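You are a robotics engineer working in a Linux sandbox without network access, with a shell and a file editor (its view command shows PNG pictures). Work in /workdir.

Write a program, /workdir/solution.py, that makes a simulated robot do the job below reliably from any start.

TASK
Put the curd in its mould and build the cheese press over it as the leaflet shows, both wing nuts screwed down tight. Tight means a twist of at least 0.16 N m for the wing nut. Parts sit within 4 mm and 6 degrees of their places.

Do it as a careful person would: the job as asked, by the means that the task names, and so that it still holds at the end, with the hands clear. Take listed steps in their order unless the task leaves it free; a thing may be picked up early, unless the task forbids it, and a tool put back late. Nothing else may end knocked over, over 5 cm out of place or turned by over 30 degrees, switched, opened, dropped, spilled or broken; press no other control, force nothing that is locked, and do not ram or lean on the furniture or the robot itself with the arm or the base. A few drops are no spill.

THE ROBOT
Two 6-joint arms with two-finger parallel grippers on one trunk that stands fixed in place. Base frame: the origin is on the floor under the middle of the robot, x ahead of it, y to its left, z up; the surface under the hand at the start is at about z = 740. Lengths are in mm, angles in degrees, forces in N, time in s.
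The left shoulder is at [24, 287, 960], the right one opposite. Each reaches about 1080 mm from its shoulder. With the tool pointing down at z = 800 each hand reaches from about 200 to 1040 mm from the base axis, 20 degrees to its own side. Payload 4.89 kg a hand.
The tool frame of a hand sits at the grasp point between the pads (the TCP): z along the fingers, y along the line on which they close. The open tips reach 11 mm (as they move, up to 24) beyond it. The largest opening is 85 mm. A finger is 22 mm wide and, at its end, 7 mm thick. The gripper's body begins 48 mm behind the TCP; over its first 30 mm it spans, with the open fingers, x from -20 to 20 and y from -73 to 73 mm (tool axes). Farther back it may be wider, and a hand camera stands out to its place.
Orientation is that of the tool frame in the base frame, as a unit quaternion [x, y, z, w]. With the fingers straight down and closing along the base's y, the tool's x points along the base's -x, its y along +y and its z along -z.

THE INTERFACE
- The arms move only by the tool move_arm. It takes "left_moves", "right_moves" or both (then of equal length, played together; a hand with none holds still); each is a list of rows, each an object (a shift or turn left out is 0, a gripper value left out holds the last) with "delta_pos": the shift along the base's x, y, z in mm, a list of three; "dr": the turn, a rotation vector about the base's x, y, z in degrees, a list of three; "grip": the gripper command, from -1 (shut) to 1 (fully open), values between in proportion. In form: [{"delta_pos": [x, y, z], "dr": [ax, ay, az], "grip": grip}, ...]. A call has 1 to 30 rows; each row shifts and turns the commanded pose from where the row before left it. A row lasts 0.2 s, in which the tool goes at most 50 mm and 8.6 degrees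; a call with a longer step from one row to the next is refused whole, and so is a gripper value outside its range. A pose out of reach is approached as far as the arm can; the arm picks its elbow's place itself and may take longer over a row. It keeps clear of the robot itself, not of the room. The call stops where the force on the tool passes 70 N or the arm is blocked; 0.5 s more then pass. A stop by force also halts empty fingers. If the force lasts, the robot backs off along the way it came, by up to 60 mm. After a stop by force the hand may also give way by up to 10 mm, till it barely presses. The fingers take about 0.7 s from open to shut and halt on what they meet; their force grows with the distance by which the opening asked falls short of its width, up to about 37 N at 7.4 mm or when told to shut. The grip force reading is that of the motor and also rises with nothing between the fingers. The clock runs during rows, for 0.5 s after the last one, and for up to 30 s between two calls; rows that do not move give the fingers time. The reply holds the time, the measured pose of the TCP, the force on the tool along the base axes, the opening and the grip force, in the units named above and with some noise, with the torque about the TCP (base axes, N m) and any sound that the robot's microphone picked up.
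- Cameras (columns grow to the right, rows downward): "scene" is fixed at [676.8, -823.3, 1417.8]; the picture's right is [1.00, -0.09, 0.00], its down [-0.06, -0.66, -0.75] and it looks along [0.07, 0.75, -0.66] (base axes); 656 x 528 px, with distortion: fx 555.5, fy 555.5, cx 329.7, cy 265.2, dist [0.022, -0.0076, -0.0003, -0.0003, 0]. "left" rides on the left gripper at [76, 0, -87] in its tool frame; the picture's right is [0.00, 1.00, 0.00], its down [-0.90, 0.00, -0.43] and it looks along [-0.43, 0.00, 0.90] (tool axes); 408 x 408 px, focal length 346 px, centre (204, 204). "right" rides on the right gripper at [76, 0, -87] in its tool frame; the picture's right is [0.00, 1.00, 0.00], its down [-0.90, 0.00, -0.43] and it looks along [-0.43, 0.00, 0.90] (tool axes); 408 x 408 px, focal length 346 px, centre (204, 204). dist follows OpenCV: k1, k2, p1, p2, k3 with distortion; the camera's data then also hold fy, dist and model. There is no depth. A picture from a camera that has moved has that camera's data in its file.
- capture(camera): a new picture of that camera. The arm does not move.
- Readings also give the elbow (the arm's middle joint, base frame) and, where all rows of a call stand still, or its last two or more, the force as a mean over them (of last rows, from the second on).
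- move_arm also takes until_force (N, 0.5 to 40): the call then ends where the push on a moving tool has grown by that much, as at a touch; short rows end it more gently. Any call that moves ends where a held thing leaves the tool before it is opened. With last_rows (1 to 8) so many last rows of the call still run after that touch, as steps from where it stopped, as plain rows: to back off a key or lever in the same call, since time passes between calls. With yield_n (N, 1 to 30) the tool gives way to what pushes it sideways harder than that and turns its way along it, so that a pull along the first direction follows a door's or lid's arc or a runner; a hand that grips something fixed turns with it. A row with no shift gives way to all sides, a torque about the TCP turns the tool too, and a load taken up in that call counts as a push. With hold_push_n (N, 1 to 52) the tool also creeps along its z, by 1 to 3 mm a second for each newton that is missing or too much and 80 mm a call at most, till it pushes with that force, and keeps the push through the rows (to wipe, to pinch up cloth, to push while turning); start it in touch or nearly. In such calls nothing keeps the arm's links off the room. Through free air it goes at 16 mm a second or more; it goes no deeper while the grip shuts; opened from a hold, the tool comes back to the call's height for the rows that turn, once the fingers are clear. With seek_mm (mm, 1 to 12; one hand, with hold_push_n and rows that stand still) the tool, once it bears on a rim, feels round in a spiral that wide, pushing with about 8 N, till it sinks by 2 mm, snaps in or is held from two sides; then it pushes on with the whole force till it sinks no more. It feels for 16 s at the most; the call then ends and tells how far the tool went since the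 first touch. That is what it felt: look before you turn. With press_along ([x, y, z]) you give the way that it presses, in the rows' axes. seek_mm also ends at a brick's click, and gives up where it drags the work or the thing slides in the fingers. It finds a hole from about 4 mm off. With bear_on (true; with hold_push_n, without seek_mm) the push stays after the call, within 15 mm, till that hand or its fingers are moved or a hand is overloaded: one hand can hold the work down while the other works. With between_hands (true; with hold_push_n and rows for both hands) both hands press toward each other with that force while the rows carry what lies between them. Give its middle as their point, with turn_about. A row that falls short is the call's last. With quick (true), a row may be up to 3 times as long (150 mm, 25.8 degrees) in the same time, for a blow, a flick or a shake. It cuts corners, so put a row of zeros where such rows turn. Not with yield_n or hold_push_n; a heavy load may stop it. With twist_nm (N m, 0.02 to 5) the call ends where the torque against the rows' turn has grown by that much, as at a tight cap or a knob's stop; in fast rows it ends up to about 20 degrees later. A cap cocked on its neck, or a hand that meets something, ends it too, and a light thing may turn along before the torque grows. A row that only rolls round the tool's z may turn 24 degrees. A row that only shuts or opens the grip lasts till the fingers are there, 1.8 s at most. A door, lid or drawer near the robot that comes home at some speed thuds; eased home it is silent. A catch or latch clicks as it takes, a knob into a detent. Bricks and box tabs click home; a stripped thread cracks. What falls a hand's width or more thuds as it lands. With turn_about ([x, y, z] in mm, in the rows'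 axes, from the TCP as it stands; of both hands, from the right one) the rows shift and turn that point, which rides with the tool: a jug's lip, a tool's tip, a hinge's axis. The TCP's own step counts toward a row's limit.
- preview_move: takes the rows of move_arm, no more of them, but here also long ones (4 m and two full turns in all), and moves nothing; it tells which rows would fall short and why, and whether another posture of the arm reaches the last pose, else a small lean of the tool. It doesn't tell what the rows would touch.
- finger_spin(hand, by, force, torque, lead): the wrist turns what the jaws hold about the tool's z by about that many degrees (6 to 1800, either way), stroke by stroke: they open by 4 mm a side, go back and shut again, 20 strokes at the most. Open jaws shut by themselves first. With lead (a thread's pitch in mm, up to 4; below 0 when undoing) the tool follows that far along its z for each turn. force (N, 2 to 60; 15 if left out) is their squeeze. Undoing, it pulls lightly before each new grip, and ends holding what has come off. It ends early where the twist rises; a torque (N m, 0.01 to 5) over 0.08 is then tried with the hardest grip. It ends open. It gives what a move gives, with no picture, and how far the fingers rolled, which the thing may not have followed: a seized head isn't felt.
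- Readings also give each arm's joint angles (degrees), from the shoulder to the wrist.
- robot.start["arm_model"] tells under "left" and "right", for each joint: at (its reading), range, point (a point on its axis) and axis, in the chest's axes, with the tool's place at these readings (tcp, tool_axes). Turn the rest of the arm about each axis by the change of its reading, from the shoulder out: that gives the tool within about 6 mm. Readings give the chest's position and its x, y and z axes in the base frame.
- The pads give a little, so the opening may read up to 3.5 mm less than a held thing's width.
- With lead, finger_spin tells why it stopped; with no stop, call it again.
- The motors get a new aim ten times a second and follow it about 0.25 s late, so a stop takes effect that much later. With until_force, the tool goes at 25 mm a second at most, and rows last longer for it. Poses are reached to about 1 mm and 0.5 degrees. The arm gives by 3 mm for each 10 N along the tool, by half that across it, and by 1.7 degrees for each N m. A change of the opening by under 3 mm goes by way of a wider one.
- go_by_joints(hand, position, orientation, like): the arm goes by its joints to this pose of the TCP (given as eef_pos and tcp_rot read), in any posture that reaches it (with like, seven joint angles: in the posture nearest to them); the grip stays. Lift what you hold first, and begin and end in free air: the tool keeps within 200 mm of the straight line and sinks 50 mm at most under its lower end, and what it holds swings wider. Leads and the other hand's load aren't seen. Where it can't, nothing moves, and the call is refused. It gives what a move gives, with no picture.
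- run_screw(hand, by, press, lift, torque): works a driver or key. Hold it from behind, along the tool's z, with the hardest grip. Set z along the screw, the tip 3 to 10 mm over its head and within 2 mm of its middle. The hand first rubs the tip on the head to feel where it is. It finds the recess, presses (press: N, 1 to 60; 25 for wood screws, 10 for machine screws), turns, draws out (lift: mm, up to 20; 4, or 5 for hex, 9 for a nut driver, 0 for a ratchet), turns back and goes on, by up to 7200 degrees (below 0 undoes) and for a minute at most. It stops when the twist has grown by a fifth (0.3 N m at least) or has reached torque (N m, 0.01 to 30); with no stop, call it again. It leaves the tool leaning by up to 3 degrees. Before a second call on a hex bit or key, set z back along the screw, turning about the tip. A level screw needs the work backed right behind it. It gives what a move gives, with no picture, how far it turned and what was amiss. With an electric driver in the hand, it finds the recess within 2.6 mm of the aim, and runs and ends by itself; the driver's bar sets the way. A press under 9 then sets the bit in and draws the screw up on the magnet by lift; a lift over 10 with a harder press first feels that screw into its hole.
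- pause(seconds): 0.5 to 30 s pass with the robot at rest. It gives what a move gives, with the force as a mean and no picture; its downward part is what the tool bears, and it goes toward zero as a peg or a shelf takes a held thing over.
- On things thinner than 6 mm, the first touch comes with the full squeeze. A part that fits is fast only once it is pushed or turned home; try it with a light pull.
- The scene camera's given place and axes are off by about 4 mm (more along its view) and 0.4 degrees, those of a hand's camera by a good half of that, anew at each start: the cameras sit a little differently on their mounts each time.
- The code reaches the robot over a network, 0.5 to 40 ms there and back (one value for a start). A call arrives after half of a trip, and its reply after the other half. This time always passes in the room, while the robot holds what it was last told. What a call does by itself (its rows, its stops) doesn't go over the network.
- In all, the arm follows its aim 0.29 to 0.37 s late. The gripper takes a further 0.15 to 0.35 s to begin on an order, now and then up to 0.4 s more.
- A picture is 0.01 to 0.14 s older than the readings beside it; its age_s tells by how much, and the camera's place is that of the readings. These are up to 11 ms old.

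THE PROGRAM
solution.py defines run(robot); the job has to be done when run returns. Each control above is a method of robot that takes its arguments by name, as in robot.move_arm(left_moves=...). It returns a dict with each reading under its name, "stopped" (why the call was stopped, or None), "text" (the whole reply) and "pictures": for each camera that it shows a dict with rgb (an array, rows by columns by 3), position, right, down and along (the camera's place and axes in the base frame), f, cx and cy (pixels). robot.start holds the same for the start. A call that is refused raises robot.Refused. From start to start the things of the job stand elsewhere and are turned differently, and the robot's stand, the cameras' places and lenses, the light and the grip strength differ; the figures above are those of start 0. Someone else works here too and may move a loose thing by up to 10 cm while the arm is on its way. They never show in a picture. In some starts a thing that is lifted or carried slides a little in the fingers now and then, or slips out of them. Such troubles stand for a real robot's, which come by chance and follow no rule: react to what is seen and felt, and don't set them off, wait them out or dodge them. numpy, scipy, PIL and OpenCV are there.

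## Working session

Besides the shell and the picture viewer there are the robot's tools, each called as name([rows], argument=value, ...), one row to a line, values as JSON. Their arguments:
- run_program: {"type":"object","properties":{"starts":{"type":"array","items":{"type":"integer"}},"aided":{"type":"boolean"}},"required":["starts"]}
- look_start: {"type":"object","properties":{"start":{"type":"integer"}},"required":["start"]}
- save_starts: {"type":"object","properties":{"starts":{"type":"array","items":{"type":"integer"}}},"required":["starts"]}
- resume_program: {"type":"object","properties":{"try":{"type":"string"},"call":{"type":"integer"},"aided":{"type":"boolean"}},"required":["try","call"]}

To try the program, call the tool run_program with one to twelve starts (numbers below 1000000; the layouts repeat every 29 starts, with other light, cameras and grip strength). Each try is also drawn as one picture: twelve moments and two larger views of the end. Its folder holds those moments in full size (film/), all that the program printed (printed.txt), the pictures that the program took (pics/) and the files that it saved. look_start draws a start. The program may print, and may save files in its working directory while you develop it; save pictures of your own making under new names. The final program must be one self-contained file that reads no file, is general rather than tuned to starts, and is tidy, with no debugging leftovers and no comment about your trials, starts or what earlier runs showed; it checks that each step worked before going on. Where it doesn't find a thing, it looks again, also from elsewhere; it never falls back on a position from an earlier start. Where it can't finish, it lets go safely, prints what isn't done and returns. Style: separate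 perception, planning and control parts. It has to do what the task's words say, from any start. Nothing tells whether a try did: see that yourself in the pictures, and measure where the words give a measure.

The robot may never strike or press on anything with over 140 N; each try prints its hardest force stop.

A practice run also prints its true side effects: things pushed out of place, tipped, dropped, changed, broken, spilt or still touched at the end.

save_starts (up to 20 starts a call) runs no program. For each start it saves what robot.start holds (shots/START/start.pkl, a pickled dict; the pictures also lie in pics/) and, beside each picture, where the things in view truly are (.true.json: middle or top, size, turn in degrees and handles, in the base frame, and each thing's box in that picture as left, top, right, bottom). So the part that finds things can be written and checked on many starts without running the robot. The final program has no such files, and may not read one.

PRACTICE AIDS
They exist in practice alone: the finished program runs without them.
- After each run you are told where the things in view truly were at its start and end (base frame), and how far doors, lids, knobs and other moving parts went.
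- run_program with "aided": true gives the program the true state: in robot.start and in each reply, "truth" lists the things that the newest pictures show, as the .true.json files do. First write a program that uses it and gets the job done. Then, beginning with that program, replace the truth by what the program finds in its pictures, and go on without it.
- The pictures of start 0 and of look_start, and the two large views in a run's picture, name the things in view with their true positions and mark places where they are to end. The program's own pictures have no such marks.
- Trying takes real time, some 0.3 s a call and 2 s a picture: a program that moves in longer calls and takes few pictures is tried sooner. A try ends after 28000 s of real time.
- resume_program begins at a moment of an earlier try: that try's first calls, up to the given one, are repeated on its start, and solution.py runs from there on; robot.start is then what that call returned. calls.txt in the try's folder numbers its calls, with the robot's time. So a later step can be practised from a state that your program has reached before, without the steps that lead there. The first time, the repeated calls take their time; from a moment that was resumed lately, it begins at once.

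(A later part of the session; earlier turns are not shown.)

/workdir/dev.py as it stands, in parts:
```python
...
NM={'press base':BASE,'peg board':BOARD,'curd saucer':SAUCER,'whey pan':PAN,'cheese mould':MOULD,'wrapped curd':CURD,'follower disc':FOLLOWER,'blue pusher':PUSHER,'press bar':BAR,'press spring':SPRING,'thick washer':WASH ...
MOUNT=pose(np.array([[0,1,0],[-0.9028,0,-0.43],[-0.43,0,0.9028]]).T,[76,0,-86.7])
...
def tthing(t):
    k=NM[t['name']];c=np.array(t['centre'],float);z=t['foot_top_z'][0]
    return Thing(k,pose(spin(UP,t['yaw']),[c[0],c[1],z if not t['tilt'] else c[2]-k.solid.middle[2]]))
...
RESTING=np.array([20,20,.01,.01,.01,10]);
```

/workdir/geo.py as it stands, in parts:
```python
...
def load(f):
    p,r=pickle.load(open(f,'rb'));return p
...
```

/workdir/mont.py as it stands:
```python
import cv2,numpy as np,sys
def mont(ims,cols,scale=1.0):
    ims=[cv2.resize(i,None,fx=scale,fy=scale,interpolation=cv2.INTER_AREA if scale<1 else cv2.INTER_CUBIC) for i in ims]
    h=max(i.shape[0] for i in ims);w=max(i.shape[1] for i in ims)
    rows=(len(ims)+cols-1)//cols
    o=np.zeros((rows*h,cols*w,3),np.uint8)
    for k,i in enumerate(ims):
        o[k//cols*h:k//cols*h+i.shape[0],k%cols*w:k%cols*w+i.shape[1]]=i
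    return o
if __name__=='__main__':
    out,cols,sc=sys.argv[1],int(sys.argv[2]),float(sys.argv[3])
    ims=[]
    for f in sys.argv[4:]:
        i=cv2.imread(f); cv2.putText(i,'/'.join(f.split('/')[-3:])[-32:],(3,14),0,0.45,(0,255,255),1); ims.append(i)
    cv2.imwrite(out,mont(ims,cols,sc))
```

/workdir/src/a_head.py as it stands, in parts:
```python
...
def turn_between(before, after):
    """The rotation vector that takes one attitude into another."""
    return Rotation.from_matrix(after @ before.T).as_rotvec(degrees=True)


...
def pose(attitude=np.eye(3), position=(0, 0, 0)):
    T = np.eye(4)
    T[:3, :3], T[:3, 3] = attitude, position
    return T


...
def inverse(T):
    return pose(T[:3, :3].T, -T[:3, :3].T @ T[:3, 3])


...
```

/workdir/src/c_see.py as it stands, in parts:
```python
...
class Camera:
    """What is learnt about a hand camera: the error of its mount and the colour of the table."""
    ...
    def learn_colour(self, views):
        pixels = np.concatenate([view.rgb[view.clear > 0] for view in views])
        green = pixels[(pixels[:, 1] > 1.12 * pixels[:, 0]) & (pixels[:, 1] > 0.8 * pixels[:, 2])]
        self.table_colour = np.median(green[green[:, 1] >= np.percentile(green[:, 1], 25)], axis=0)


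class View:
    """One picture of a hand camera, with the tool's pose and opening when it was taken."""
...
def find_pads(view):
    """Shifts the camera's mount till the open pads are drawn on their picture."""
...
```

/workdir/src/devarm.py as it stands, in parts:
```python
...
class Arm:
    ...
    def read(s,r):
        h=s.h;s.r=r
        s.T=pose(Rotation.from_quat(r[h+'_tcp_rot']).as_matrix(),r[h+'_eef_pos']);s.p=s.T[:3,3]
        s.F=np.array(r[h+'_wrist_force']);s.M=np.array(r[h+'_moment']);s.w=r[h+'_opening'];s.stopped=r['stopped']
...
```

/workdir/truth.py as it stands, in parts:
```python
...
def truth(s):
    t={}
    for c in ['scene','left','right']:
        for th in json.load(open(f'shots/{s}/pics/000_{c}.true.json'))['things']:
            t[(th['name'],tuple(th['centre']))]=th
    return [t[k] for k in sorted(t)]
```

run_program(starts=[3,17,24,0], aided=true)

```text
start 3: the program ran to its end; ended at 57 s after 41 calls; force stops 0; side effects: none; picture: runs/015_start3/film.png
truly, at the start (base frame, mm): press base middle [725.0, 48.0, 850.0], turned 0.0 degrees; whey pan middle [672.0, 268.0, 751.0], turned -107.0 degrees; cheese mould middle [744.0, 386.0, 777.0], turned -180.0 degrees; wrapped curd middle [871.0, -72.0, 767.0], turned -155.0 degrees; follower disc middle [894.0, 377.0, 756.0], turned -8.0 degrees; blue pusher middle [887.0, 541.0, 758.0], turned -31.0 degrees; press bar middle [819.0, -337.0, 748.0], turned 101.0 degrees; press spring middle [927.0, -296.0, 770.0], turned 52.0 degrees; thick washer middle [653.0, -267.0, 760.0], turned -61.0 degrees; press bar middle [919.0, -294.0, 748.0], turned -81.0 degrees; press spring middle [624.0, -55.0, 754.0], turned 124.0 degrees; thick washer middle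 [699.0, -241.0, 760.0], turned -61.0 degrees; wing nut middle [839.0, -264.0, 753.0], turned -175.0 degrees; wing nut middle [999.0, -177.0, 751.0], turned 113.0 degrees; peg board middle [676.0, -254.0, 752.0], turned -61.0 degrees
truly, at the end (base frame, mm): press base middle [725.0, 48.0, 850.0], turned 0.0 degrees; whey pan middle [672.0, 268.0, 751.0], turned -107.0 degrees; cheese mould middle [744.0, 386.0, 777.0], turned -180.0 degrees; wrapped curd middle [871.0, -72.0, 767.0], turned -155.0 degrees; follower disc middle [894.0, 377.0, 756.0], turned -8.0 degrees; blue pusher middle [887.0, 541.0, 758.0], turned -31.0 degrees; press spring middle [927.0, -296.0, 770.0], turned 52.0 degrees; press spring middle [624.0, -55.0, 754.0], turned 124.0 degrees; curd saucer middle [870.0, 260.0, 748.0], turned -90.0 degrees; peg board middle [676.0, -254.0, 752.0], turned -61.0 degrees; leaflet middle [1108.0, 95.0, 873.0], turned -88.0 degrees

start 17: the program ran to its end; ended at 58 s after 41 calls; force stops 0; side effects: none; picture: runs/015_start17/film.png
truly, at the start (base frame, mm): press base middle [833.0, 129.0, 850.0], turned -118.0 degrees; whey pan middle [616.0, 408.0, 751.0], turned 157.0 degrees; cheese mould middle [658.0, 568.0, 777.0], turned 35.0 degrees; wrapped curd middle [651.0, 235.0, 767.0], turned 27.0 degrees; follower disc middle [851.0, 559.0, 756.0], turned 112.0 degrees; blue pusher middle [759.0, 399.0, 758.0], turned 59.0 degrees; press bar middle [867.0, -279.0, 748.0], turned 34.0 degrees; press spring middle [813.0, -116.0, 754.0], turned -170.0 degrees; thick washer middle [738.0, -166.0, 760.0], turned -66.0 degrees; press bar middle [907.0, -113.0, 748.0], turned 75.0 degrees; press spring middle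 [675.0, 55.0, 754.0], turned 71.0 degrees; thick washer middle [785.0, -144.0, 760.0], turned -66.0 degrees; wing nut middle [933.0, -147.0, 752.0], turned -17.0 degrees; wing nut middle [826.0, -253.0, 752.0], turned 107.0 degrees; curd saucer middle [870.0, 360.0, 748.0], turned -90.0 degrees; peg board middle [762.0, -155.0, 752.0], turned -66.0 degrees
truly, at the end (base frame, mm): press base middle [833.0, 129.0, 850.0], turned -118.0 degrees; whey pan middle [616.0, 408.0, 751.0], turned 157.0 degrees; cheese mould middle [658.0, 568.0, 777.0], turned 35.0 degrees; wrapped curd middle [651.0, 235.0, 767.0], turned 27.0 degrees; follower disc middle [851.0, 559.0, 756.0], turned 112.0 degrees; blue pusher middle [759.0, 399.0, 758.0], turned 59.0 degrees; press bar middle [867.0, -279.0, 748.0], turned 34.0 degrees; press spring middle [813.0, -116.0, 754.0], turned -170.0 degrees; thick washer middle [738.0, -166.0, 760.0], turned -66.0 degrees; press bar middle [907.0, -113.0, 748.0], turned 75.0 degrees; press spring middle [675.0, 55.0, 754.0], turned 71.0 degrees; thick washer middle [785.0, -144.0, 760.0], turned -66.0 degrees; wing nut middle [933.0, -147.0, 752.0], turned -17.0 degrees; peg board middle [762.0, -155.0, 752.0], turned -66.0 degrees; curd saucer middle [870.0, 360.0, 748.0], turned -90.0 degrees; leaflet middle [1142.0, 153.0, 873.0], turned -90.0 degrees

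start 24: the program ran to its end; ended at 54 s after 41 calls; force stops 0; side effects: none; picture: runs/015_start24/film.png
truly, at the start (base frame, mm): press base middle [736.0, -60.0, 850.0], turned 39.0 degrees; whey pan middle [632.0, 144.0, 751.0], turned -96.0 degrees; cheese mould middle [509.0, 142.0, 777.0], turned -119.0 degrees; wrapped curd middle [843.0, 292.0, 767.0], turned -151.0 degrees; follower disc middle [635.0, 372.0, 756.0], turned 68.0 degrees; blue pusher middle [751.0, 273.0, 758.0], turned -66.0 degrees; press bar middle [752.0, -361.0, 748.0], turned -80.0 degrees; press spring middle [699.0, -209.0, 754.0], turned -116.0 degrees; thick washer middle [583.0, -307.0, 760.0], turned -89.0 degrees; press bar middle [852.0, -300.0, 748.0], turned -79.0 degrees; press spring middle [563.0, -93.0, 754.0], turned -103.0 degrees; thick washer middle [635.0, -306.0, 760.0], turned -89.0 degrees; wing nut middle [647.0, -457.0, 751.0], turned -143.0 degrees; wing nut middle [548.0, -153.0, 751.0], turned 105.0 degrees; peg board middle [609.0, -307.0, 752.0], turned -89.0 degrees; curd saucer middle [770.0, 160.0, 748.0], turned -90.0 degrees
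truly, at the end (base frame, mm): press base middle [736.0, -60.0, 850.0], turned 39.0 degrees; whey pan middle [632.0, 144.0, 751.0], turned -96.0 degrees; cheese mould middle [509.0, 142.0, 777.0], turned -119.0 degrees; wrapped curd middle [843.0, 292.0, 767.0], turned -151.0 degrees; follower disc middle [635.0, 372.0, 756.0], turned 68.0 degrees; blue pusher middle [751.0, 273.0, 758.0], turned -66.0 degrees; press bar middle [752.0, -361.0, 748.0], turned -80.0 degrees; press spring middle [699.0, -209.0, 754.0], turned -116.0 degrees; press bar middle [852.0, -300.0, 748.0], turned -79.0 degrees; press spring middle [563.0, -93.0, 754.0], turned -103.0 degrees; wing nut middle [647.0, -457.0, 751.0], turned -143.0 degrees; wing nut middle [548.0, -153.0, 751.0], turned 105.0 degrees; curd saucer middle [770.0, 160.0, 748.0], turned -90.0 degrees; leaflet middle [1058.0, -74.0, 873.0], turned -94.0 degrees; peg board middle [609.0, -307.0, 752.0], turned -89.0 degrees

start 0: the program ran to its end; ended at 59 s after 41 calls; force stops 0; side effects: none; picture: runs/015_start0/film.png
truly, at the start (base frame, mm): press base middle [734.0, -45.0, 850.0], turned -90.0 degrees; whey pan middle [733.0, 191.0, 751.0], turned -78.0 degrees; cheese mould middle [639.0, 335.0, 777.0], turned 143.0 degrees; wrapped curd middle [621.0, 91.0, 767.0], turned 179.0 degrees; follower disc middle [888.0, 278.0, 756.0], turned 134.0 degrees; blue pusher middle [838.0, 365.0, 758.0], turned -139.0 degrees; press bar middle [865.0, -318.0, 748.0], turned -104.0 degrees; press spring middle [895.0, -57.0, 754.0], turned -61.0 degrees; thick washer middle [657.0, -363.0, 760.0], turned -67.0 degrees; press bar middle [915.0, -162.0, 748.0], turned -174.0 degrees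; press spring middle [632.0, -182.0, 754.0], turned 28.0 degrees; thick washer middle [705.0, -342.0, 760.0], turned -67.0 degrees; wing nut middle [595.0, -344.0, 751.0], turned 7.0 degrees; wing nut middle [770.0, -456.0, 747.0], turned 16.0 degrees; peg board middle [681.0, -353.0, 752.0], turned -67.0 degrees; curd saucer middle [870.0, 160.0, 748.0], turned -90.0 degrees
truly, at the end (base frame, mm): press base middle [734.0, -45.0, 850.0], turned -90.0 degrees; whey pan middle [733.0, 191.0, 751.0], turned -78.0 degrees; cheese mould middle [639.0, 335.0, 777.0], turned 143.0 degrees; wrapped curd middle [621.0, 91.0, 767.0], turned 179.0 degrees; follower disc middle [888.0, 278.0, 756.0], turned 134.0 degrees; blue pusher middle [838.0, 365.0, 758.0], turned -139.0 degrees; press bar middle [865.0, -318.0, 748.0], turned -104.0 degrees; press spring middle [895.0, -57.0, 754.0], turned -61.0 degrees; thick washer middle [657.0, -363.0, 760.0], turned -67.0 degrees; press bar middle [915.0, -162.0, 748.0], turned -174.0 degrees; press spring middle [632.0, -182.0, 754.0], turned 28.0 degrees; thick washer middle [705.0, -342.0, 760.0], turned -67.0 degrees; wing nut middle [595.0, -344.0, 751.0], turned 7.0 degrees; wing nut middle [770.0, -456.0, 747.0], turned 16.0 degrees; curd saucer middle [870.0, 160.0, 748.0], turned -90.0 degrees; peg board middle [681.0, -353.0, 752.0], turned -67.0 degrees
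```

```bash
cd /workdir && python3 - <<'E'
exec(open('dev.py').read())
for s in (3,17,24,0):
    print(s)
    for n in 'early svL0 svL1 svL2 svL3 call0 call1 call2 svR0 svR1 svR2 svR3 calr0 calr1 calr2'.split():
        p,r=pickle.load(open(f'runs/015_start{s}/{n}.pkl','rb'));h='left' if n in('early',) or n[2]=='L' or n[:4]=='call' else 'right'
        T=pose(Rotation.from_quat(r[h+'_tcp_rot']).as_matrix(),r[h+'_eef_pos']);C=pose(Rotation.from_matrix(np.stack([p['right'],p['down'],p['along']],1)).as_matrix(),p['position'])
        N=T@MOUNT
        if s in(24,0):print('  ',n,'tool-frame',(inverse(T)@C)[:3,3],'world',C[:3,3]-N[:3,3],turn_between(N[:3,:3],C[:3,:3]),p['age_s'])
E
```

```text
3
17
24
   early tool-frame [ 76.07   2.1  -86.25] world [-0.07  2.1  -0.45] [ 0.02 -0.08 -0.12] 0.044
   svL0 tool-frame [ 76.    2.  -86.5] world [ 0.   2.  -0.2] [ 0.01 -0.04 -0.1 ] 0.031
   svL1 tool-frame [ 75.9   1.9 -86.5] world [ 0.1  1.9 -0.2] [ 0.   -0.04 -0.11] 0.026
   svL2 tool-frame [ 75.8   2.2 -86.7] world [0.2 2.2 0. ] [-0.01 -0.05 -0.12] 0.034
   svL3 tool-frame [ 75.9   1.8 -86.2] world [ 0.1  1.8 -0.5] [ 0.01 -0.04 -0.1 ] 0.019
   call0 tool-frame [ 76.48   1.91 -86.5 ] world [ 0.2   1.96 -0.2 ] [-0.03 -0.02 -0.05] 0.022
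   call1 tool-frame [ 77.11  -1.32 -86.48] world [-0.3   1.7  -0.22] [ 0.01 -0.05 -0.08] 0.019
   call2 tool-frame [ 74.08   0.27 -86.6 ] world [-0.27  1.92 -0.09] [ 0.05 -0.13 -0.12] 0.032
   svR0 tool-frame [ 76.3    0.45 -86.7 ] world [-0.3   0.45  0.  ] [ 0.01 -0.09 -0.03] 0.045
   svR1 tool-frame [ 76.     0.35 -86.6 ] world [-0.    0.35 -0.1 ] [ 0.03 -0.09 -0.04] 0.04
   svR2 tool-frame [ 76.2    0.55 -86.7 ] world [-0.2   0.55  0.  ] [ 0.02 -0.08 -0.01] 0.038
   svR3 tool-frame [ 76.1    0.55 -86.8 ] world [-0.1   0.55  0.1 ] [ 0.04 -0.08 -0.03] 0.046
   calr0 tool-frame [ 75.8    0.34 -86.65] world [ 0.07  0.39 -0.05] [ 0.07 -0.05 -0.09] 0.025
   calr1 tool-frame [ 76.18  -0.62 -86.81] world [-0.62  0.18  0.11] [-0.01 -0.16 -0.03] 0.037
   calr2 tool-frame [ 75.09  -0.02 -86.64] world [-0.57  0.71 -0.06] [ 0.07 -0.02 -0.08] 0.034
0
   early tool-frame [ 73.8   0.6 -86.7] world [ 2.2  0.6 -0. ] [ 0.04  0.05 -0.05] 0.019
   svL0 tool-frame [ 73.8   0.2 -86.3] world [ 2.2  0.2 -0.4] [ 0.04  0.01 -0.05] 0.042
   svL1 tool-frame [ 73.8   0.7 -86.7] world [2.2 0.7 0. ] [ 0.04  0.05 -0.04] 0.022
   svL2 tool-frame [ 73.8   0.5 -86.3] world [ 2.2  0.5 -0.4] [ 0.04  0.03 -0.04] 0.043
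   svL3 tool-frame [ 74.1   0.4 -86.4] world [ 1.9  0.4 -0.3] [ 0.03  0.02 -0.04] 0.017
   call0 tool-frame [ 74.39   0.86 -86.31] world [ 1.81  0.26 -0.4 ] [ 0.05 -0.03  0.03] 0.033
   call1 tool-frame [ 76.85   1.03 -86.24] world [ 1.33 -0.01 -0.46] [-0.04  0.1  -0.03] 0.041
   call2 tool-frame [ 75.37  -1.76 -86.51] world [ 1.76  0.62 -0.19] [ 0.04 -0.04  0.01] 0.031
   svR0 tool-frame [ 75.3    0.05 -86.8 ] world [0.7  0.05 0.1 ] [ 0.08 -0.04  0.02] 0.025
   svR1 tool-frame [ 75.1    0.15 -86.6 ] world [ 0.9   0.15 -0.1 ] [ 0.08 -0.03  0.01] 0.029
   svR2 tool-frame [ 75.1    0.15 -86.8 ] world [0.9  0.15 0.1 ] [ 0.07 -0.02  0.  ] 0.017
   svR3 tool-frame [ 75.4    0.25 -86.7 ] world [0.6  0.25 0.  ] [ 0.09 -0.03  0.02] 0.024
   calr0 tool-frame [ 75.36   0.13 -86.65] world [ 0.56  0.33 -0.05] [0.1  0.05 0.03] 0.035
   calr1 tool-frame [ 76.05   0.05 -86.82] world [0.06 0.06 0.12] [ 0.02 -0.05  0.04] 0.044
   calr2 tool-frame [ 75.56  -0.6  -86.96] world [0.18 0.72 0.26] [-0.04  0.   -0.09] 0.035
```

```bash
cd /workdir && cat >> dev.py <<'E'
def newview(f,cam,mode='tcp'):
    p,r=pickle.load(open(f,'rb'));n=f.split('/')[-1];h='left' if n[2]=='L' or n[:4]=='call' else 'right'
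    T=pose(Rotation.from_quat(r[h+'_tcp_rot']).as_matrix(),r[h+'_eef_pos']);C=pose(Rotation.from_matrix(np.stack([p['right'],p['down'],p['along']],1)).as_matrix(),p['position'])
    if mode=='given':T=C@inverse(MOUNT)
    if mode=='mix':T=pose((C@inverse(MOUNT))[:3,:3],T[:3,3])
    N=T@MOUNT;p=dict(p,right=N[:3,0],down=N[:3,1],along=N[:3,2],position=N[:3,3])
    v=View(p,cam,T,85);v.name=f;return v
E
cat > tmp/cal2.py <<'E'
exec(open('dev.py').read())
for s in (3,17,24,0):
  d=f'runs/015_start{s}'
  for mode in('given','tcp','mix'):
    cl,cr=Camera(),Camera()
    sv=[newview(f'{d}/sv{h}{k}.pkl',c,mode) for h,c in(('L',cl),('R',cr)) for k in range(4)];cl.learn_colour(sv[:4]);cr.learn_colour(sv[4:])
    cal=[newview(f'{d}/cal{h}{k}.pkl',c,mode) for h,c in(('l',cl),('r',cr)) for k in range(3)]
    tr=[t for t in json.load(open(d+'/truth.json')) if t['name'] in NM and not t['tilt']]
    find_pads(sv[0]);find_pads(sv[4]);th=[tthing(t) for t in tr]
    fit(th,sv+cal,RESTING,th,spans=(5,4,3,3,2,2),cameras=[cl,cr])
    e=np.array([(t.middle-u['centre'])[:2] for t,u in zip(th,tr) if t.kind is not SAUCER])
    print(s,mode,np.median(e,0),e.std(0),'q',np.mean([t.quality for t in th]).round(3),*[np.r_[c.correction[:3,3],turn_between(np.eye(3),c.correction[:3,:3])] for c in(cl,cr)])
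E
python3 tmp/cal2.py
```

```text
3 given [ 0.19 -1.49] [0.38 0.37] q 0.759 [-1.79 -0.05 -1.04 -0.09 -0.1  -0.04] [ 2.18 -1.72 -0.95  0.04 -0.05  0.03]
3 tcp [-0.01 -0.08] [0.29 0.36] q 0.769 [-1.71 -0.02 -1.05 -0.07 -0.15 -0.07] [ 1.82 -1.91 -0.9  -0.07  0.08 -0.09]
3 mix [ 0.28 -0.31] [0.3  0.35] q 0.774 [-1.6  -0.08 -1.04 -0.11 -0.18 -0.02] [ 2.07 -1.83 -0.91 -0.02 -0.    0.01]
17 given [0.53 1.61] [0.35 0.38] q 0.749 [-0.35  0.55 -0.22  0.03  0.08 -0.26] [ 1.14  0.7  -1.75 -0.08  0.02  0.11]
17 tcp [ 0.15 -0.27] [0.36 0.42] q 0.759 [-0.36  0.34 -0.13 -0.09  0.11 -0.23] [ 1.38  0.67 -1.74 -0.11 -0.1   0.12]
17 mix [0.48 0.52] [0.38 0.32] q 0.758 [-0.42  0.43 -0.16 -0.04  0.13 -0.25] [ 1.25  0.64 -1.71 -0.12 -0.03  0.12]
24 given [0.13 1.1 ] [0.33 0.51] q 0.743 [ 0.8   3.61 -3.22  0.06 -0.05 -0.24] [-1.3   0.58  2.09  0.32  0.04 -0.03]
24 tcp [-0.12 -0.1 ] [0.28 0.25] q 0.763 [ 0.98  3.59 -3.18  0.05 -0.11 -0.18] [-1.19  0.48  2.12  0.25 -0.01 -0.01]
24 mix [0.23 0.08] [0.3  0.28] q 0.764 [ 0.76  3.6  -3.19  0.06 -0.04 -0.25] [-1.21  0.53  2.09  0.28 -0.03 -0.06]
0 given [0.62 0.31] [0.75 0.44] q 0.714 [-0.47 -1.8   3.65 -0.08  0.08  0.1 ] [-0.5   2.34 -0.96 -0.12 -0.06  0.08]
0 tcp [-0.16 -0.16] [0.46 0.42] q 0.729 [-0.48 -1.92  3.68 -0.15  0.07  0.07] [-0.52  2.28 -0.93 -0.16 -0.04  0.11]
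0 mix [-0.12 -0.07] [0.39 0.45] q 0.732 [-0.56 -1.85  3.64 -0.12  0.09  0.02] [-0.46  2.28 -0.93 -0.16 -0.08  0.08]
```

```bash
cd /workdir && ls && ls src runs && cat src/a_head.py
```

```text
dev.py
explib.py
geo.py
mont.py
pics
runs
shots
solution.py
src
start0
tmp
truth.py
runs:
002_start1
004_start0
005_start0
006_start0
007_start0
008_start24
009_start24
010_start24
011_start11
011_start16
011_start17
011_start19
011_start21
011_start3
012_start30
012_start33
012_start35
012_start37
012_start38
012_start39
012_start42
012_start43
012_start47
012_start49
012_start56
012_start58
013_start24
014_start1
014_start10
014_start12
014_start13
014_start14
014_start2
014_start4
014_start5
014_start6
014_start7
014_start8
014_start9
015_start0
015_start17
015_start24
015_start3

src:
a_head.py
b_cat.py
c_see.py
devarm.py
kin.py
t1.py
t2.py
t3.py
t4.py
t5.py
"""Builds a cheese press over the curd, as the leaflet shows.

The file has five parts: geometry, the catalogue of the press's parts, perception (pictures to
poses), planning (poses to grasps, viewpoints and routes) and control (the arms and the job).
Lengths are in mm, angles in degrees, forces in N; a pose is a 4 x 4 matrix in the base frame.
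"""
from dataclasses import dataclass, field
from itertools import product

import cv2
import numpy as np
from scipy import ndimage
from scipy.spatial import ConvexHull
from scipy.spatial.transform import Rotation

# ------------------------------------------------------------------------------------------------
# Geometry
# ------------------------------------------------------------------------------------------------

UP = np.array([0.0, 0.0, 1.0])
FLAT = np.array([1.0, 1.0, 0.0])


def unit(v):
    v = np.asarray(v, float)
    return v / np.maximum(np.linalg.norm(v, axis=-1, keepdims=True), 1e-9)


def spin(axis, degrees):
    return Rotation.from_rotvec(unit(axis) * degrees, degrees=True).as_matrix()


def turn_between(before, after):
    """The rotation vector that takes one attitude into another."""
    return Rotation.from_matrix(after @ before.T).as_rotvec(degrees=True)


def heading(degrees):
    return np.array([np.cos(np.radians(degrees)), np.sin(np.radians(degrees)), 0.0])


def bearing(v):
    return np.degrees(np.arctan2(v[1], v[0]))


def angle(a, b):
    return np.degrees(np.arccos(np.clip(unit(a) @ unit(b), -1, 1)))


def apart(a, b):
    """The distance between points as seen from above."""
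    return np.linalg.norm(np.asarray(a)[..., :2] - np.asarray(b)[..., :2], axis=-1)


def pose(attitude=np.eye(3), position=(0, 0, 0)):
    T = np.eye(4)
    T[:3, :3], T[:3, 3] = attitude, position
    return T


def shifted(T, by):
    return pose(T[:3, :3], T[:3, 3] + by)


def turned(T, attitude, about):
    """The pose T after a turn about a point."""
    return pose(attitude @ T[:3, :3], about + attitude @ (T[:3, 3] - about))


def place(T, points):
    return np.asarray(points, float) @ T[:3, :3].T + T[:3, 3]


def inverse(T):
    return pose(T[:3, :3].T, -T[:3, :3].T @ T[:3, 3])


def down(yaw):
    """The tool pointing down; at yaw 0 its camera is on the side of the robot."""
    return spin(UP, yaw) @ np.diag([-1.0, 1.0, -1.0])


def lathe(*profile, at=(0, 0), sides=36):
    """The corners of a turned shape with the given (radius, height) profile."""
    rim = np.array([heading(360 * i / sides) for i in range(sides)])
    return np.concatenate([rim * radius + [*at, z] for radius, z in profile])


def block(xs, ys, zs):
    return np.array(list(product(xs, ys, zs)), float)


class Solid:
    """A shape made of convex pieces, with sample points along all of its edges.

    marks are circles drawn on level faces: (radius, height, +1 on top or -1 below, x).
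    A hollow solid is open at its top, so that what stands inside can be seen through there.
    """

    def __init__(self, pieces, marks=(), spacing=4.0, hollow=False):
        self.pieces, self.hollow, self.planes, samples = pieces, hollow, [], []
        for corners in pieces:
            hull = ConvexHull(corners)
            self.planes.append(np.unique(hull.equations.round(5), axis=0))
            for one, neighbours in enumerate(hull.neighbors):
                for other in neighbours[neighbours > one]:
                    faces = hull.equations[[one, other]]
                    if faces[0, :3] @ faces[1, :3] < 0.9999:
                        ends = np.intersect1d(hull.simplices[one], hull.simplices[other])
                        samples += self._along(*corners[ends], faces, spacing)
        for radius, z, side, x in marks:
            rim = lathe((radius / 0.99, z), at=(x, 0), sides=22)
            for a, b in zip(rim, np.roll(rim, 1, axis=0)):
                samples += self._along(a, b, np.array([[0, 0, side, -side * z]] * 2), 99)
        self.points, self.tangents, self.faces, self.lengths = map(np.array, zip(*samples))
        bend = np.sum(self.faces[:, 0, :3] * self.faces[:, 1, :3], axis=1)
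        self.sharp = (bend < 0.85) | (bend > 0.9999)
        self.outward = unit(self.faces[:, :, :3].sum(axis=1))
        self.corners = np.concatenate(pieces)
        self.middle = (self.corners.min(axis=0) + self.corners.max(axis=0)) / 2
        self.radius = np.linalg.norm(self.corners - self.middle, axis=1).max()

    @staticmethod
    def _along(a, b, faces, spacing):
        length = np.linalg.norm(b - a)
        count = max(1, round(length / spacing))
        return [(a + (b - a) * (i + 0.5) / count, (b - a) / length, faces, length / count)
                for i in range(count)]

    def edges_seen(self, eyes):
        """For eyes in the solid's frame: which samples are on its outline, and which on creases."""
        facing = (eyes @ self.faces.reshape(-1, 4)[:, :3].T + self.faces[..., 3].ravel()) > 0
        one, other = facing[..., 0::2], facing[..., 1::2]
        return one ^ other, one & other & self.sharp

    def hides(self, points, eye):
        """Which of the points the solid hides from the eye (all in the solid's frame)."""
        hidden = np.zeros(len(points), bool)
        for planes in self.planes:
            start = points @ planes[:, :3].T + planes[:, 3] + 0.4
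            slope = (eye - points) @ planes[:, :3].T
            cross = -start / np.where(np.abs(slope) < 1e-9, 1e-9, slope)
            enter = np.where(slope < 0, cross, 0).max(axis=1)
            leave = np.where(slope >= 0, cross, np.inf)
            crossed = enter < np.minimum(leave.min(axis=1), 1)
            if self.hollow:
                crossed &= (enter > 0) | (planes[leave.argmin(axis=1), 2] < 0.99)
            hidden |= crossed
        return hidden
```

```bash
cd /workdir && cat src/b_cat.py && cat src/c_see.py
```

```text
# ------------------------------------------------------------------------------------------------
# Catalogue: the parts (origin in the middle of the underside, z up) and the hand
# ------------------------------------------------------------------------------------------------

TABLE = 740.0
ROD_X, ROD_TOP = 77.0, 219.0


@dataclass(eq=False)
class Kind:
    name: str
    colour: str
    solid: Solid
    round: bool = True


def wing(side):
    outline = [(6.5, 1.5), (10.5, 3.5), (21, 14.5), (20.5, 22), (13.5, 22), (6.5, 12)]
    return np.array([(side * x, y, z) for x, z in outline for y in (-1.8, 1.8)])


BASE = Kind("base", "dark wood", Solid(
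    [block((-105, 105), (-62, 62), (0, 34))]
    + [lathe((4, 34), (4, ROD_TOP), at=(x, 0), sides=12) for x in (-ROD_X, ROD_X)],
    [(44, 36.5, 1, 0), (48.5, 36.5, 1, 0)], 5), round=False)
BOARD = Kind("peg board", "dark wood", Solid([block((-100, 100), (-50, 50), (0, 10))]), round=False)
SAUCER = Kind("saucer", "grey", Solid([lathe((36, 0), (60, 16))], hollow=True))
PAN = Kind("pan", "grey", Solid([lathe((42.5, 0), (52, 21))], [(49.5, 21, 1, 0)], hollow=True))
MOULD = Kind("mould", "grey", Solid([lathe((34.5, 0), (34.5, 74))], [(31.5, 74, 1, 0)], hollow=True))
CURD = Kind("curd", "cream", Solid([lathe((24, 0), (28.5, 5), (28.5, 49), (24, 54))]))
FOLLOWER = Kind("follower", "pale wood", Solid(
    [lathe((29.5, 0), (29.5, 12)), lathe((7, 12), (7, 33), sides=18)], spacing=3))
PUSHER = Kind("pusher", "blue", Solid(
    [lathe((23, 0), (23, 36))], [(7.75, 36, 1, 0), (7.75, 0, -1, 0)], 3))
BAR = Kind("bar", "pale wood", Solid(
    [block((-98, 98), (-16, 16), (0, 16))],
    [(4.7, z, side, x) for z, side in ((16, 1), (0, -1)) for x in (-ROD_X, ROD_X)]), round=False)
SPRING = Kind("spring", "red", Solid(
    [lathe((9, 0), (9, 28), sides=24)], [(5.25, 28, 1, 0), (5.25, 0, -1, 0)], 2))
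WASHER = Kind("washer", "grey", Solid(
    [lathe((12.5, 0), (12.5, 5))], [(4.3, 5, 1, 0), (4.3, 0, -1, 0)], 2.5))
NUT = Kind("wing nut", "brass", Solid(
    [lathe((8, 0), (8, 12), sides=24), wing(1), wing(-1)], [(4, 12, 1, 0)], 2), round=False)


@dataclass(eq=False)
class Thing:
    kind: Kind
    pose: np.ndarray
    quality: float = 0.0

    @property
    def middle(self):
        return place(self.pose, self.kind.solid.middle)

    @property
    def tilt(self):
        return angle(self.pose[:3, 2], UP)


def tip_reach(opening):
    """How far the finger tips stand out beyond the TCP at this opening."""
    return -32.8 + np.sqrt(57.0 ** 2 - (opening / 2 - 5.8) ** 2)


def finger_pieces(opening):
    """The pads and knuckles at this opening, as convex pieces in the tool frame."""
    half, tip = opening / 2, tip_reach(opening)
    pad = np.concatenate([block((-11, 11), (half, half + 7), (tip,)),
                          block((-11, 11), (half, half + 12.5), (tip - 7, tip - 38))])
    knuckle = np.concatenate([block((-14, 14), (half, half + 15), (tip - 34,)),
                              block((-20, 20), (half - 4, half + 31), (tip - 45,)),
                              block((-20, 20), (half - 4, 45 + 0.33 * opening), (-48, -78))])
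    return [piece * [1, side, 1] for piece in (pad, knuckle) for side in (1, -1)]


PADS = Kind("open pads", "grey", Solid(
    [np.concatenate([block((11,), (44, 49.1), (-26.7, 10.8)), block((-11,), (42.5, 49.1), (-26.7, 10.8))])
     * [1, side, 1] for side in (1, -1)], spacing=1.5))


# ------------------------------------------------------------------------------------------------
# Perception
# ------------------------------------------------------------------------------------------------

# Each colour is a stretch in the plane of log(red / green) and log(blue / green), both taken
# relative to the table top, which cancels the light and the camera's colour cast.
COLOURS = {
    "table": ((0.0, 0.02), (-0.02, -0.12)),
    "grey": ((0.18, 0.2), (0.24, -0.05)),
    "cream": ((0.26, -0.16), (0.29, -0.36)),
    "pale wood": ((0.43, -0.2), (0.54, -0.35)),
    "dark wood": ((0.44, 0.0), (0.68, -0.36)),
    "brass": ((0.38, -0.46), (0.62, -1.15)),
    "red": ((0.95, 0.1), (2.2, 0.05)),
    "blue": ((-0.1, 0.5), (-0.5, 0.7)),
}


def lookup(image, uv):
    """The image's values at pixel positions of any shape."""
    flat = uv.reshape(-1, 2).astype(np.float32)
    rows = np.resize(flat, (-(-len(flat) // 1024), 1024, 2))
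    values = cv2.remap(image, rows, None, cv2.INTER_LINEAR, borderMode=cv2.BORDER_REPLICATE)
    return values.reshape(-1, *image.shape[2:])[:len(flat)].reshape(*uv.shape[:-1], *image.shape[2:])


class Camera:
    """What is learnt about a hand camera: the error of its mount and the colour of the table."""

    def __init__(self):
        self.correction = np.eye(4)
        self.table_colour = None

    def learn_colour(self, views):
        pixels = np.concatenate([view.rgb[view.clear > 0] for view in views])
        green = pixels[(pixels[:, 1] > 1.12 * pixels[:, 0]) & (pixels[:, 1] > 0.8 * pixels[:, 2])]
        self.table_colour = np.median(green[green[:, 1] >= np.percentile(green[:, 1], 25)], axis=0)


class View:
    """One picture of a hand camera, with the tool's pose and opening when it was taken."""

    def __init__(self, picture, camera, tool, opening):
        self.rgb, self.camera, self.tool = picture["rgb"].astype(np.float32), camera, tool
        axes = np.stack([picture["right"], picture["down"], picture["along"]], axis=1)
        self.given = pose(Rotation.from_matrix(axes).as_matrix(), picture["position"])
        self.focal, self.centre = picture["f"], np.array([picture["cx"], picture["cy"]]) - 0.5
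        self.fingers = finger_pieces(opening)
        self.clear = np.zeros(self.rgb.shape[:2], np.float32)
        self.clear[2:-2, 2:-2] = 1
        for piece in self.fingers:
            outline = cv2.convexHull(self.project(place(tool, piece)).round().astype(np.int32))
            cv2.fillConvexPoly(self.clear, outline, 0)
            cv2.polylines(self.clear, [outline], True, 0, 13)
        red, green, blue = np.moveaxis(cv2.GaussianBlur(self.rgb, (0, 0), 0.7), -1, 0)
        self.texture = np.dstack([(red + green + blue) / 3, 1.5 * (red - green), 1.5 * (blue - green)])
        self._shares = None

    @property
    def eye(self):
        return self.given @ self.camera.correction

    def project(self, points):
        local = place(inverse(self.eye), points)
        return local[..., :2] / np.maximum(local[..., 2:], 5) * self.focal + self.centre

    def share(self, colour):
        """For each pixel, how surely it has this colour (0 to 1)."""
        if self._shares is None:
            smooth = cv2.GaussianBlur(self.rgb, (0, 0), 0.8)
            logs = np.log((smooth + 4) / (self.camera.table_colour + 4))
            chroma = logs[..., [0, 2]] - logs[..., 1:2]
            spread = 0.06 + 1.5 / (smooth.mean(axis=2) + 4)
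            misses = []
            for a, b in np.array(list(COLOURS.values()), np.float32):
                along = np.clip((chroma - a) @ (b - a) / ((b - a) @ (b - a)), 0, 1)
                misses.append(np.sum((chroma - a - along[..., None] * (b - a)) ** 2, axis=2))
            odds = np.exp((np.min(misses, axis=0) - misses) / (2 * spread ** 2))
            self._shares = dict(zip(COLOURS, (odds / odds.sum(axis=0)).astype(np.float32)))
        return self._shares[colour]

    def across(self, points, tangents, outward):
        """Pixels of edge points, the edges' outward normals there, and pixels per mm along them."""
        uv = self.project(points)
        along = self.project(points + tangents) - uv
        normals = unit(along)[:, ::-1] * [1, -1]
        side = np.sum(normals * (self.project(points + outward) - uv), axis=1, keepdims=True)
        return uv, np.where(side < 0, -normals, normals), np.linalg.norm(along, axis=1)

    def edges_near(self, uv, normals, span):
        """The offset and the strength of the likeliest edge across each point, within span."""
        steps = np.arange(-span - 1, span + 1.01, 0.5)
        lines = uv[:, None] + steps[:, None] * normals[:, None]
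        aside = normals[:, None, ::-1] * [1, -1]
        profile = sum(lookup(self.texture, lines + k * aside) for k in (-1, 0, 1)) / 3
        change = np.linalg.norm(profile[:, 2:] - profile[:, :-2], axis=2)
        change /= profile[..., 0].mean(axis=1, keepdims=True) + 25
        before, here, after = change[:, :-2], change[:, 1:-1], change[:, 2:]
        peaks = np.where((here >= before) & (here > after), here, 0)
        best = np.argmax(np.sqrt(peaks) * np.exp(-0.7 * (steps[2:-2] / span) ** 2), axis=1)
        a, b, c = (values[np.arange(len(uv)), best] for values in (before, here, after))
        fraction = np.clip((a - c) / np.minimum(2 * (a - 2 * b + c), -1e-6), -0.5, 0.5)
        return steps[2:-2][best] + 0.5 * fraction, peaks[np.arange(len(uv)), best]


def visible_edges(thing, view, others=()):
    """Indices of the thing's edge samples that the view shows, and which are on the outline."""
    solid, eye = thing.kind.solid, view.eye[:3, 3]
    outline, crease = solid.edges_seen(place(inverse(thing.pose), eye))
    shown = np.flatnonzero(outline | crease)
    if thing.kind is PADS:
        return shown[np.abs(solid.tangents[shown, 0]) < 0.5], None
    shown = shown[lookup(view.clear, view.project(place(thing.pose, solid.points[shown]))) > 0.9]
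    ray = unit(thing.middle - eye)
    for other in [thing] + [other for other in others if other is not thing]:
        miss = np.linalg.norm(np.cross(other.middle - eye, ray))
        if len(shown) and miss < 1.3 * (solid.radius + other.kind.solid.radius):
            points = place(inverse(other.pose) @ thing.pose, solid.points[shown])
            shown = shown[~other.kind.solid.hides(points, place(inverse(other.pose), eye))]
    return shown, outline[shown]


def measure_edges(thing, view, shown, span):
    """World points, pixels, normals, weights, offsets and strengths of the edges in a view."""
    solid, attitude = thing.kind.solid, thing.pose[:3, :3]
    points = place(thing.pose, solid.points[shown])
    uv, normals, scale = view.across(points, solid.tangents[shown] @ attitude.T,
                                     solid.outward[shown] @ attitude.T)
    weights = np.minimum(solid.lengths[shown] * scale / 4, 1.5)
    return (points, uv, normals, weights) + view.edges_near(uv, normals, span)


def nudged(T, twist, about=(0, 0, 0)):
    """The pose T after a small shift and turn (radians), both in its own frame."""
    step = turned(np.eye(4), Rotation.from_rotvec(twist[3:]).as_matrix(), np.asarray(about, float))
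    return T @ shifted(step, twist[:3])


def fit(things, views, slack, others=(), spans=(7, 5, 4, 3, 2, 2), cameras=()):
    """Moves the things till their edges lie on the pictures' edges, and grades the result.

    slack is how far each may stray along (mm) and about (degrees) its own axes. The mounts of
    the cameras that are named are corrected along with the poses.
    """
    scale = np.array([1, 1, 1] + [np.pi / 180] * 3)
    prior = np.concatenate([slack * scale] * len(things) + [[2, 2, 2, .3, .3, .3] * scale] * len(cameras))
    strayed = np.zeros(len(prior))
    sights = list(product(things, views))
    sights += [(Thing(PADS, view.tool), view) for view in views if view.camera in cameras]
    for span in spans:
        lhs, rhs = np.diag(prior ** -2.0), -strayed * prior ** -2.0
        for thing, view in sights:
            shown, _ = visible_edges(thing, view, others)
            if len(shown) < 6:
                continue
            points, uv, normals, weights, offsets, strengths = measure_edges(thing, view, shown, span)
            local = place(inverse(view.eye), points)
            pull = np.column_stack([normals * view.focal, -np.sum(normals * (uv - view.centre), axis=1)])
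            pull /= local[:, 2:]
            rows = np.zeros((len(shown), len(prior)))
            if thing in things:
                own = pull @ view.eye[:3, :3].T @ thing.pose[:3, :3]
                levers = thing.kind.solid.points[shown] - thing.kind.solid.middle
                i = 6 * things.index(thing)
                rows[:, i:i + 6] = np.hstack([own, np.cross(levers, own)])
            if view.camera in cameras:
                j = 6 * (len(things) + cameras.index(view.camera))
                rows[:, j:j + 6] = -np.hstack([pull, np.cross(local, pull)])
            weights = weights * np.minimum(strengths / 0.12, 1) / (1 + (2.5 * offsets / span) ** 2)
            lhs += rows.T @ (rows * weights[:, None])
            rhs += rows.T @ (offsets * weights)
        step = np.linalg.solve(lhs, rhs)
        strayed += step
        for thing, twist in zip(things, step.reshape(-1, 6)):
            thing.pose = nudged(thing.pose, twist, thing.kind.solid.middle)
        for camera, twist in zip(cameras, step.reshape(-1, 6)[len(things):]):
            camera.correction = nudged(camera.correction, twist)
    for thing in things:
        thing.quality = grade(thing, views, others)


def grade(thing, views, others=()):
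    """How well the pictures bear out the thing at its pose (0 to 1), by edges and by colour."""
    edges, colours = np.array([0.0, 3.0]), np.array([0.0, 1.0])
    for view in views:
        shown, outline = visible_edges(thing, view, others)
        if len(shown) >= 6:
            _, uv, normals, weights, offsets, strengths = measure_edges(thing, view, shown, 2)
            found = np.minimum(strengths / 0.1, 1) * np.exp(-(offsets / 1.5) ** 2)
            inside = lookup(view.share(thing.kind.colour), uv - 2.5 * normals)
            edges += found @ weights, weights.sum()
            colours += inside @ (weights * outline), weights @ outline
    return edges[0] / edges[1] * min(1.0, colours[0] / colours[1] / 0.6)


def find_pads(view):
    """Shifts the camera's mount till the open pads are drawn on their picture."""
    pads = Thing(PADS, view.tool)
    shown, _ = visible_edges(pads, view)
    points, _, normals, *_ = measure_edges(pads, view, shown, 2)
    shifts = block(*[np.arange(-8, 8.1, 0.8)] * 3)
    uv = view.project(points - shifts[:, None])
    grey = np.log(view.texture[..., 0] + 20)
    contrast = np.abs(lookup(grey, uv + 1.5 * normals) - lookup(grey, uv - 1.5 * normals))
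    ends = np.abs(PADS.solid.tangents[shown, 1]) > 0.5
    best = shifts[np.argmax(np.minimum(contrast, 0.4) @ (1 + 2 * ends))]
    view.camera.correction = inverse(view.given) @ shifted(view.eye, best)
```

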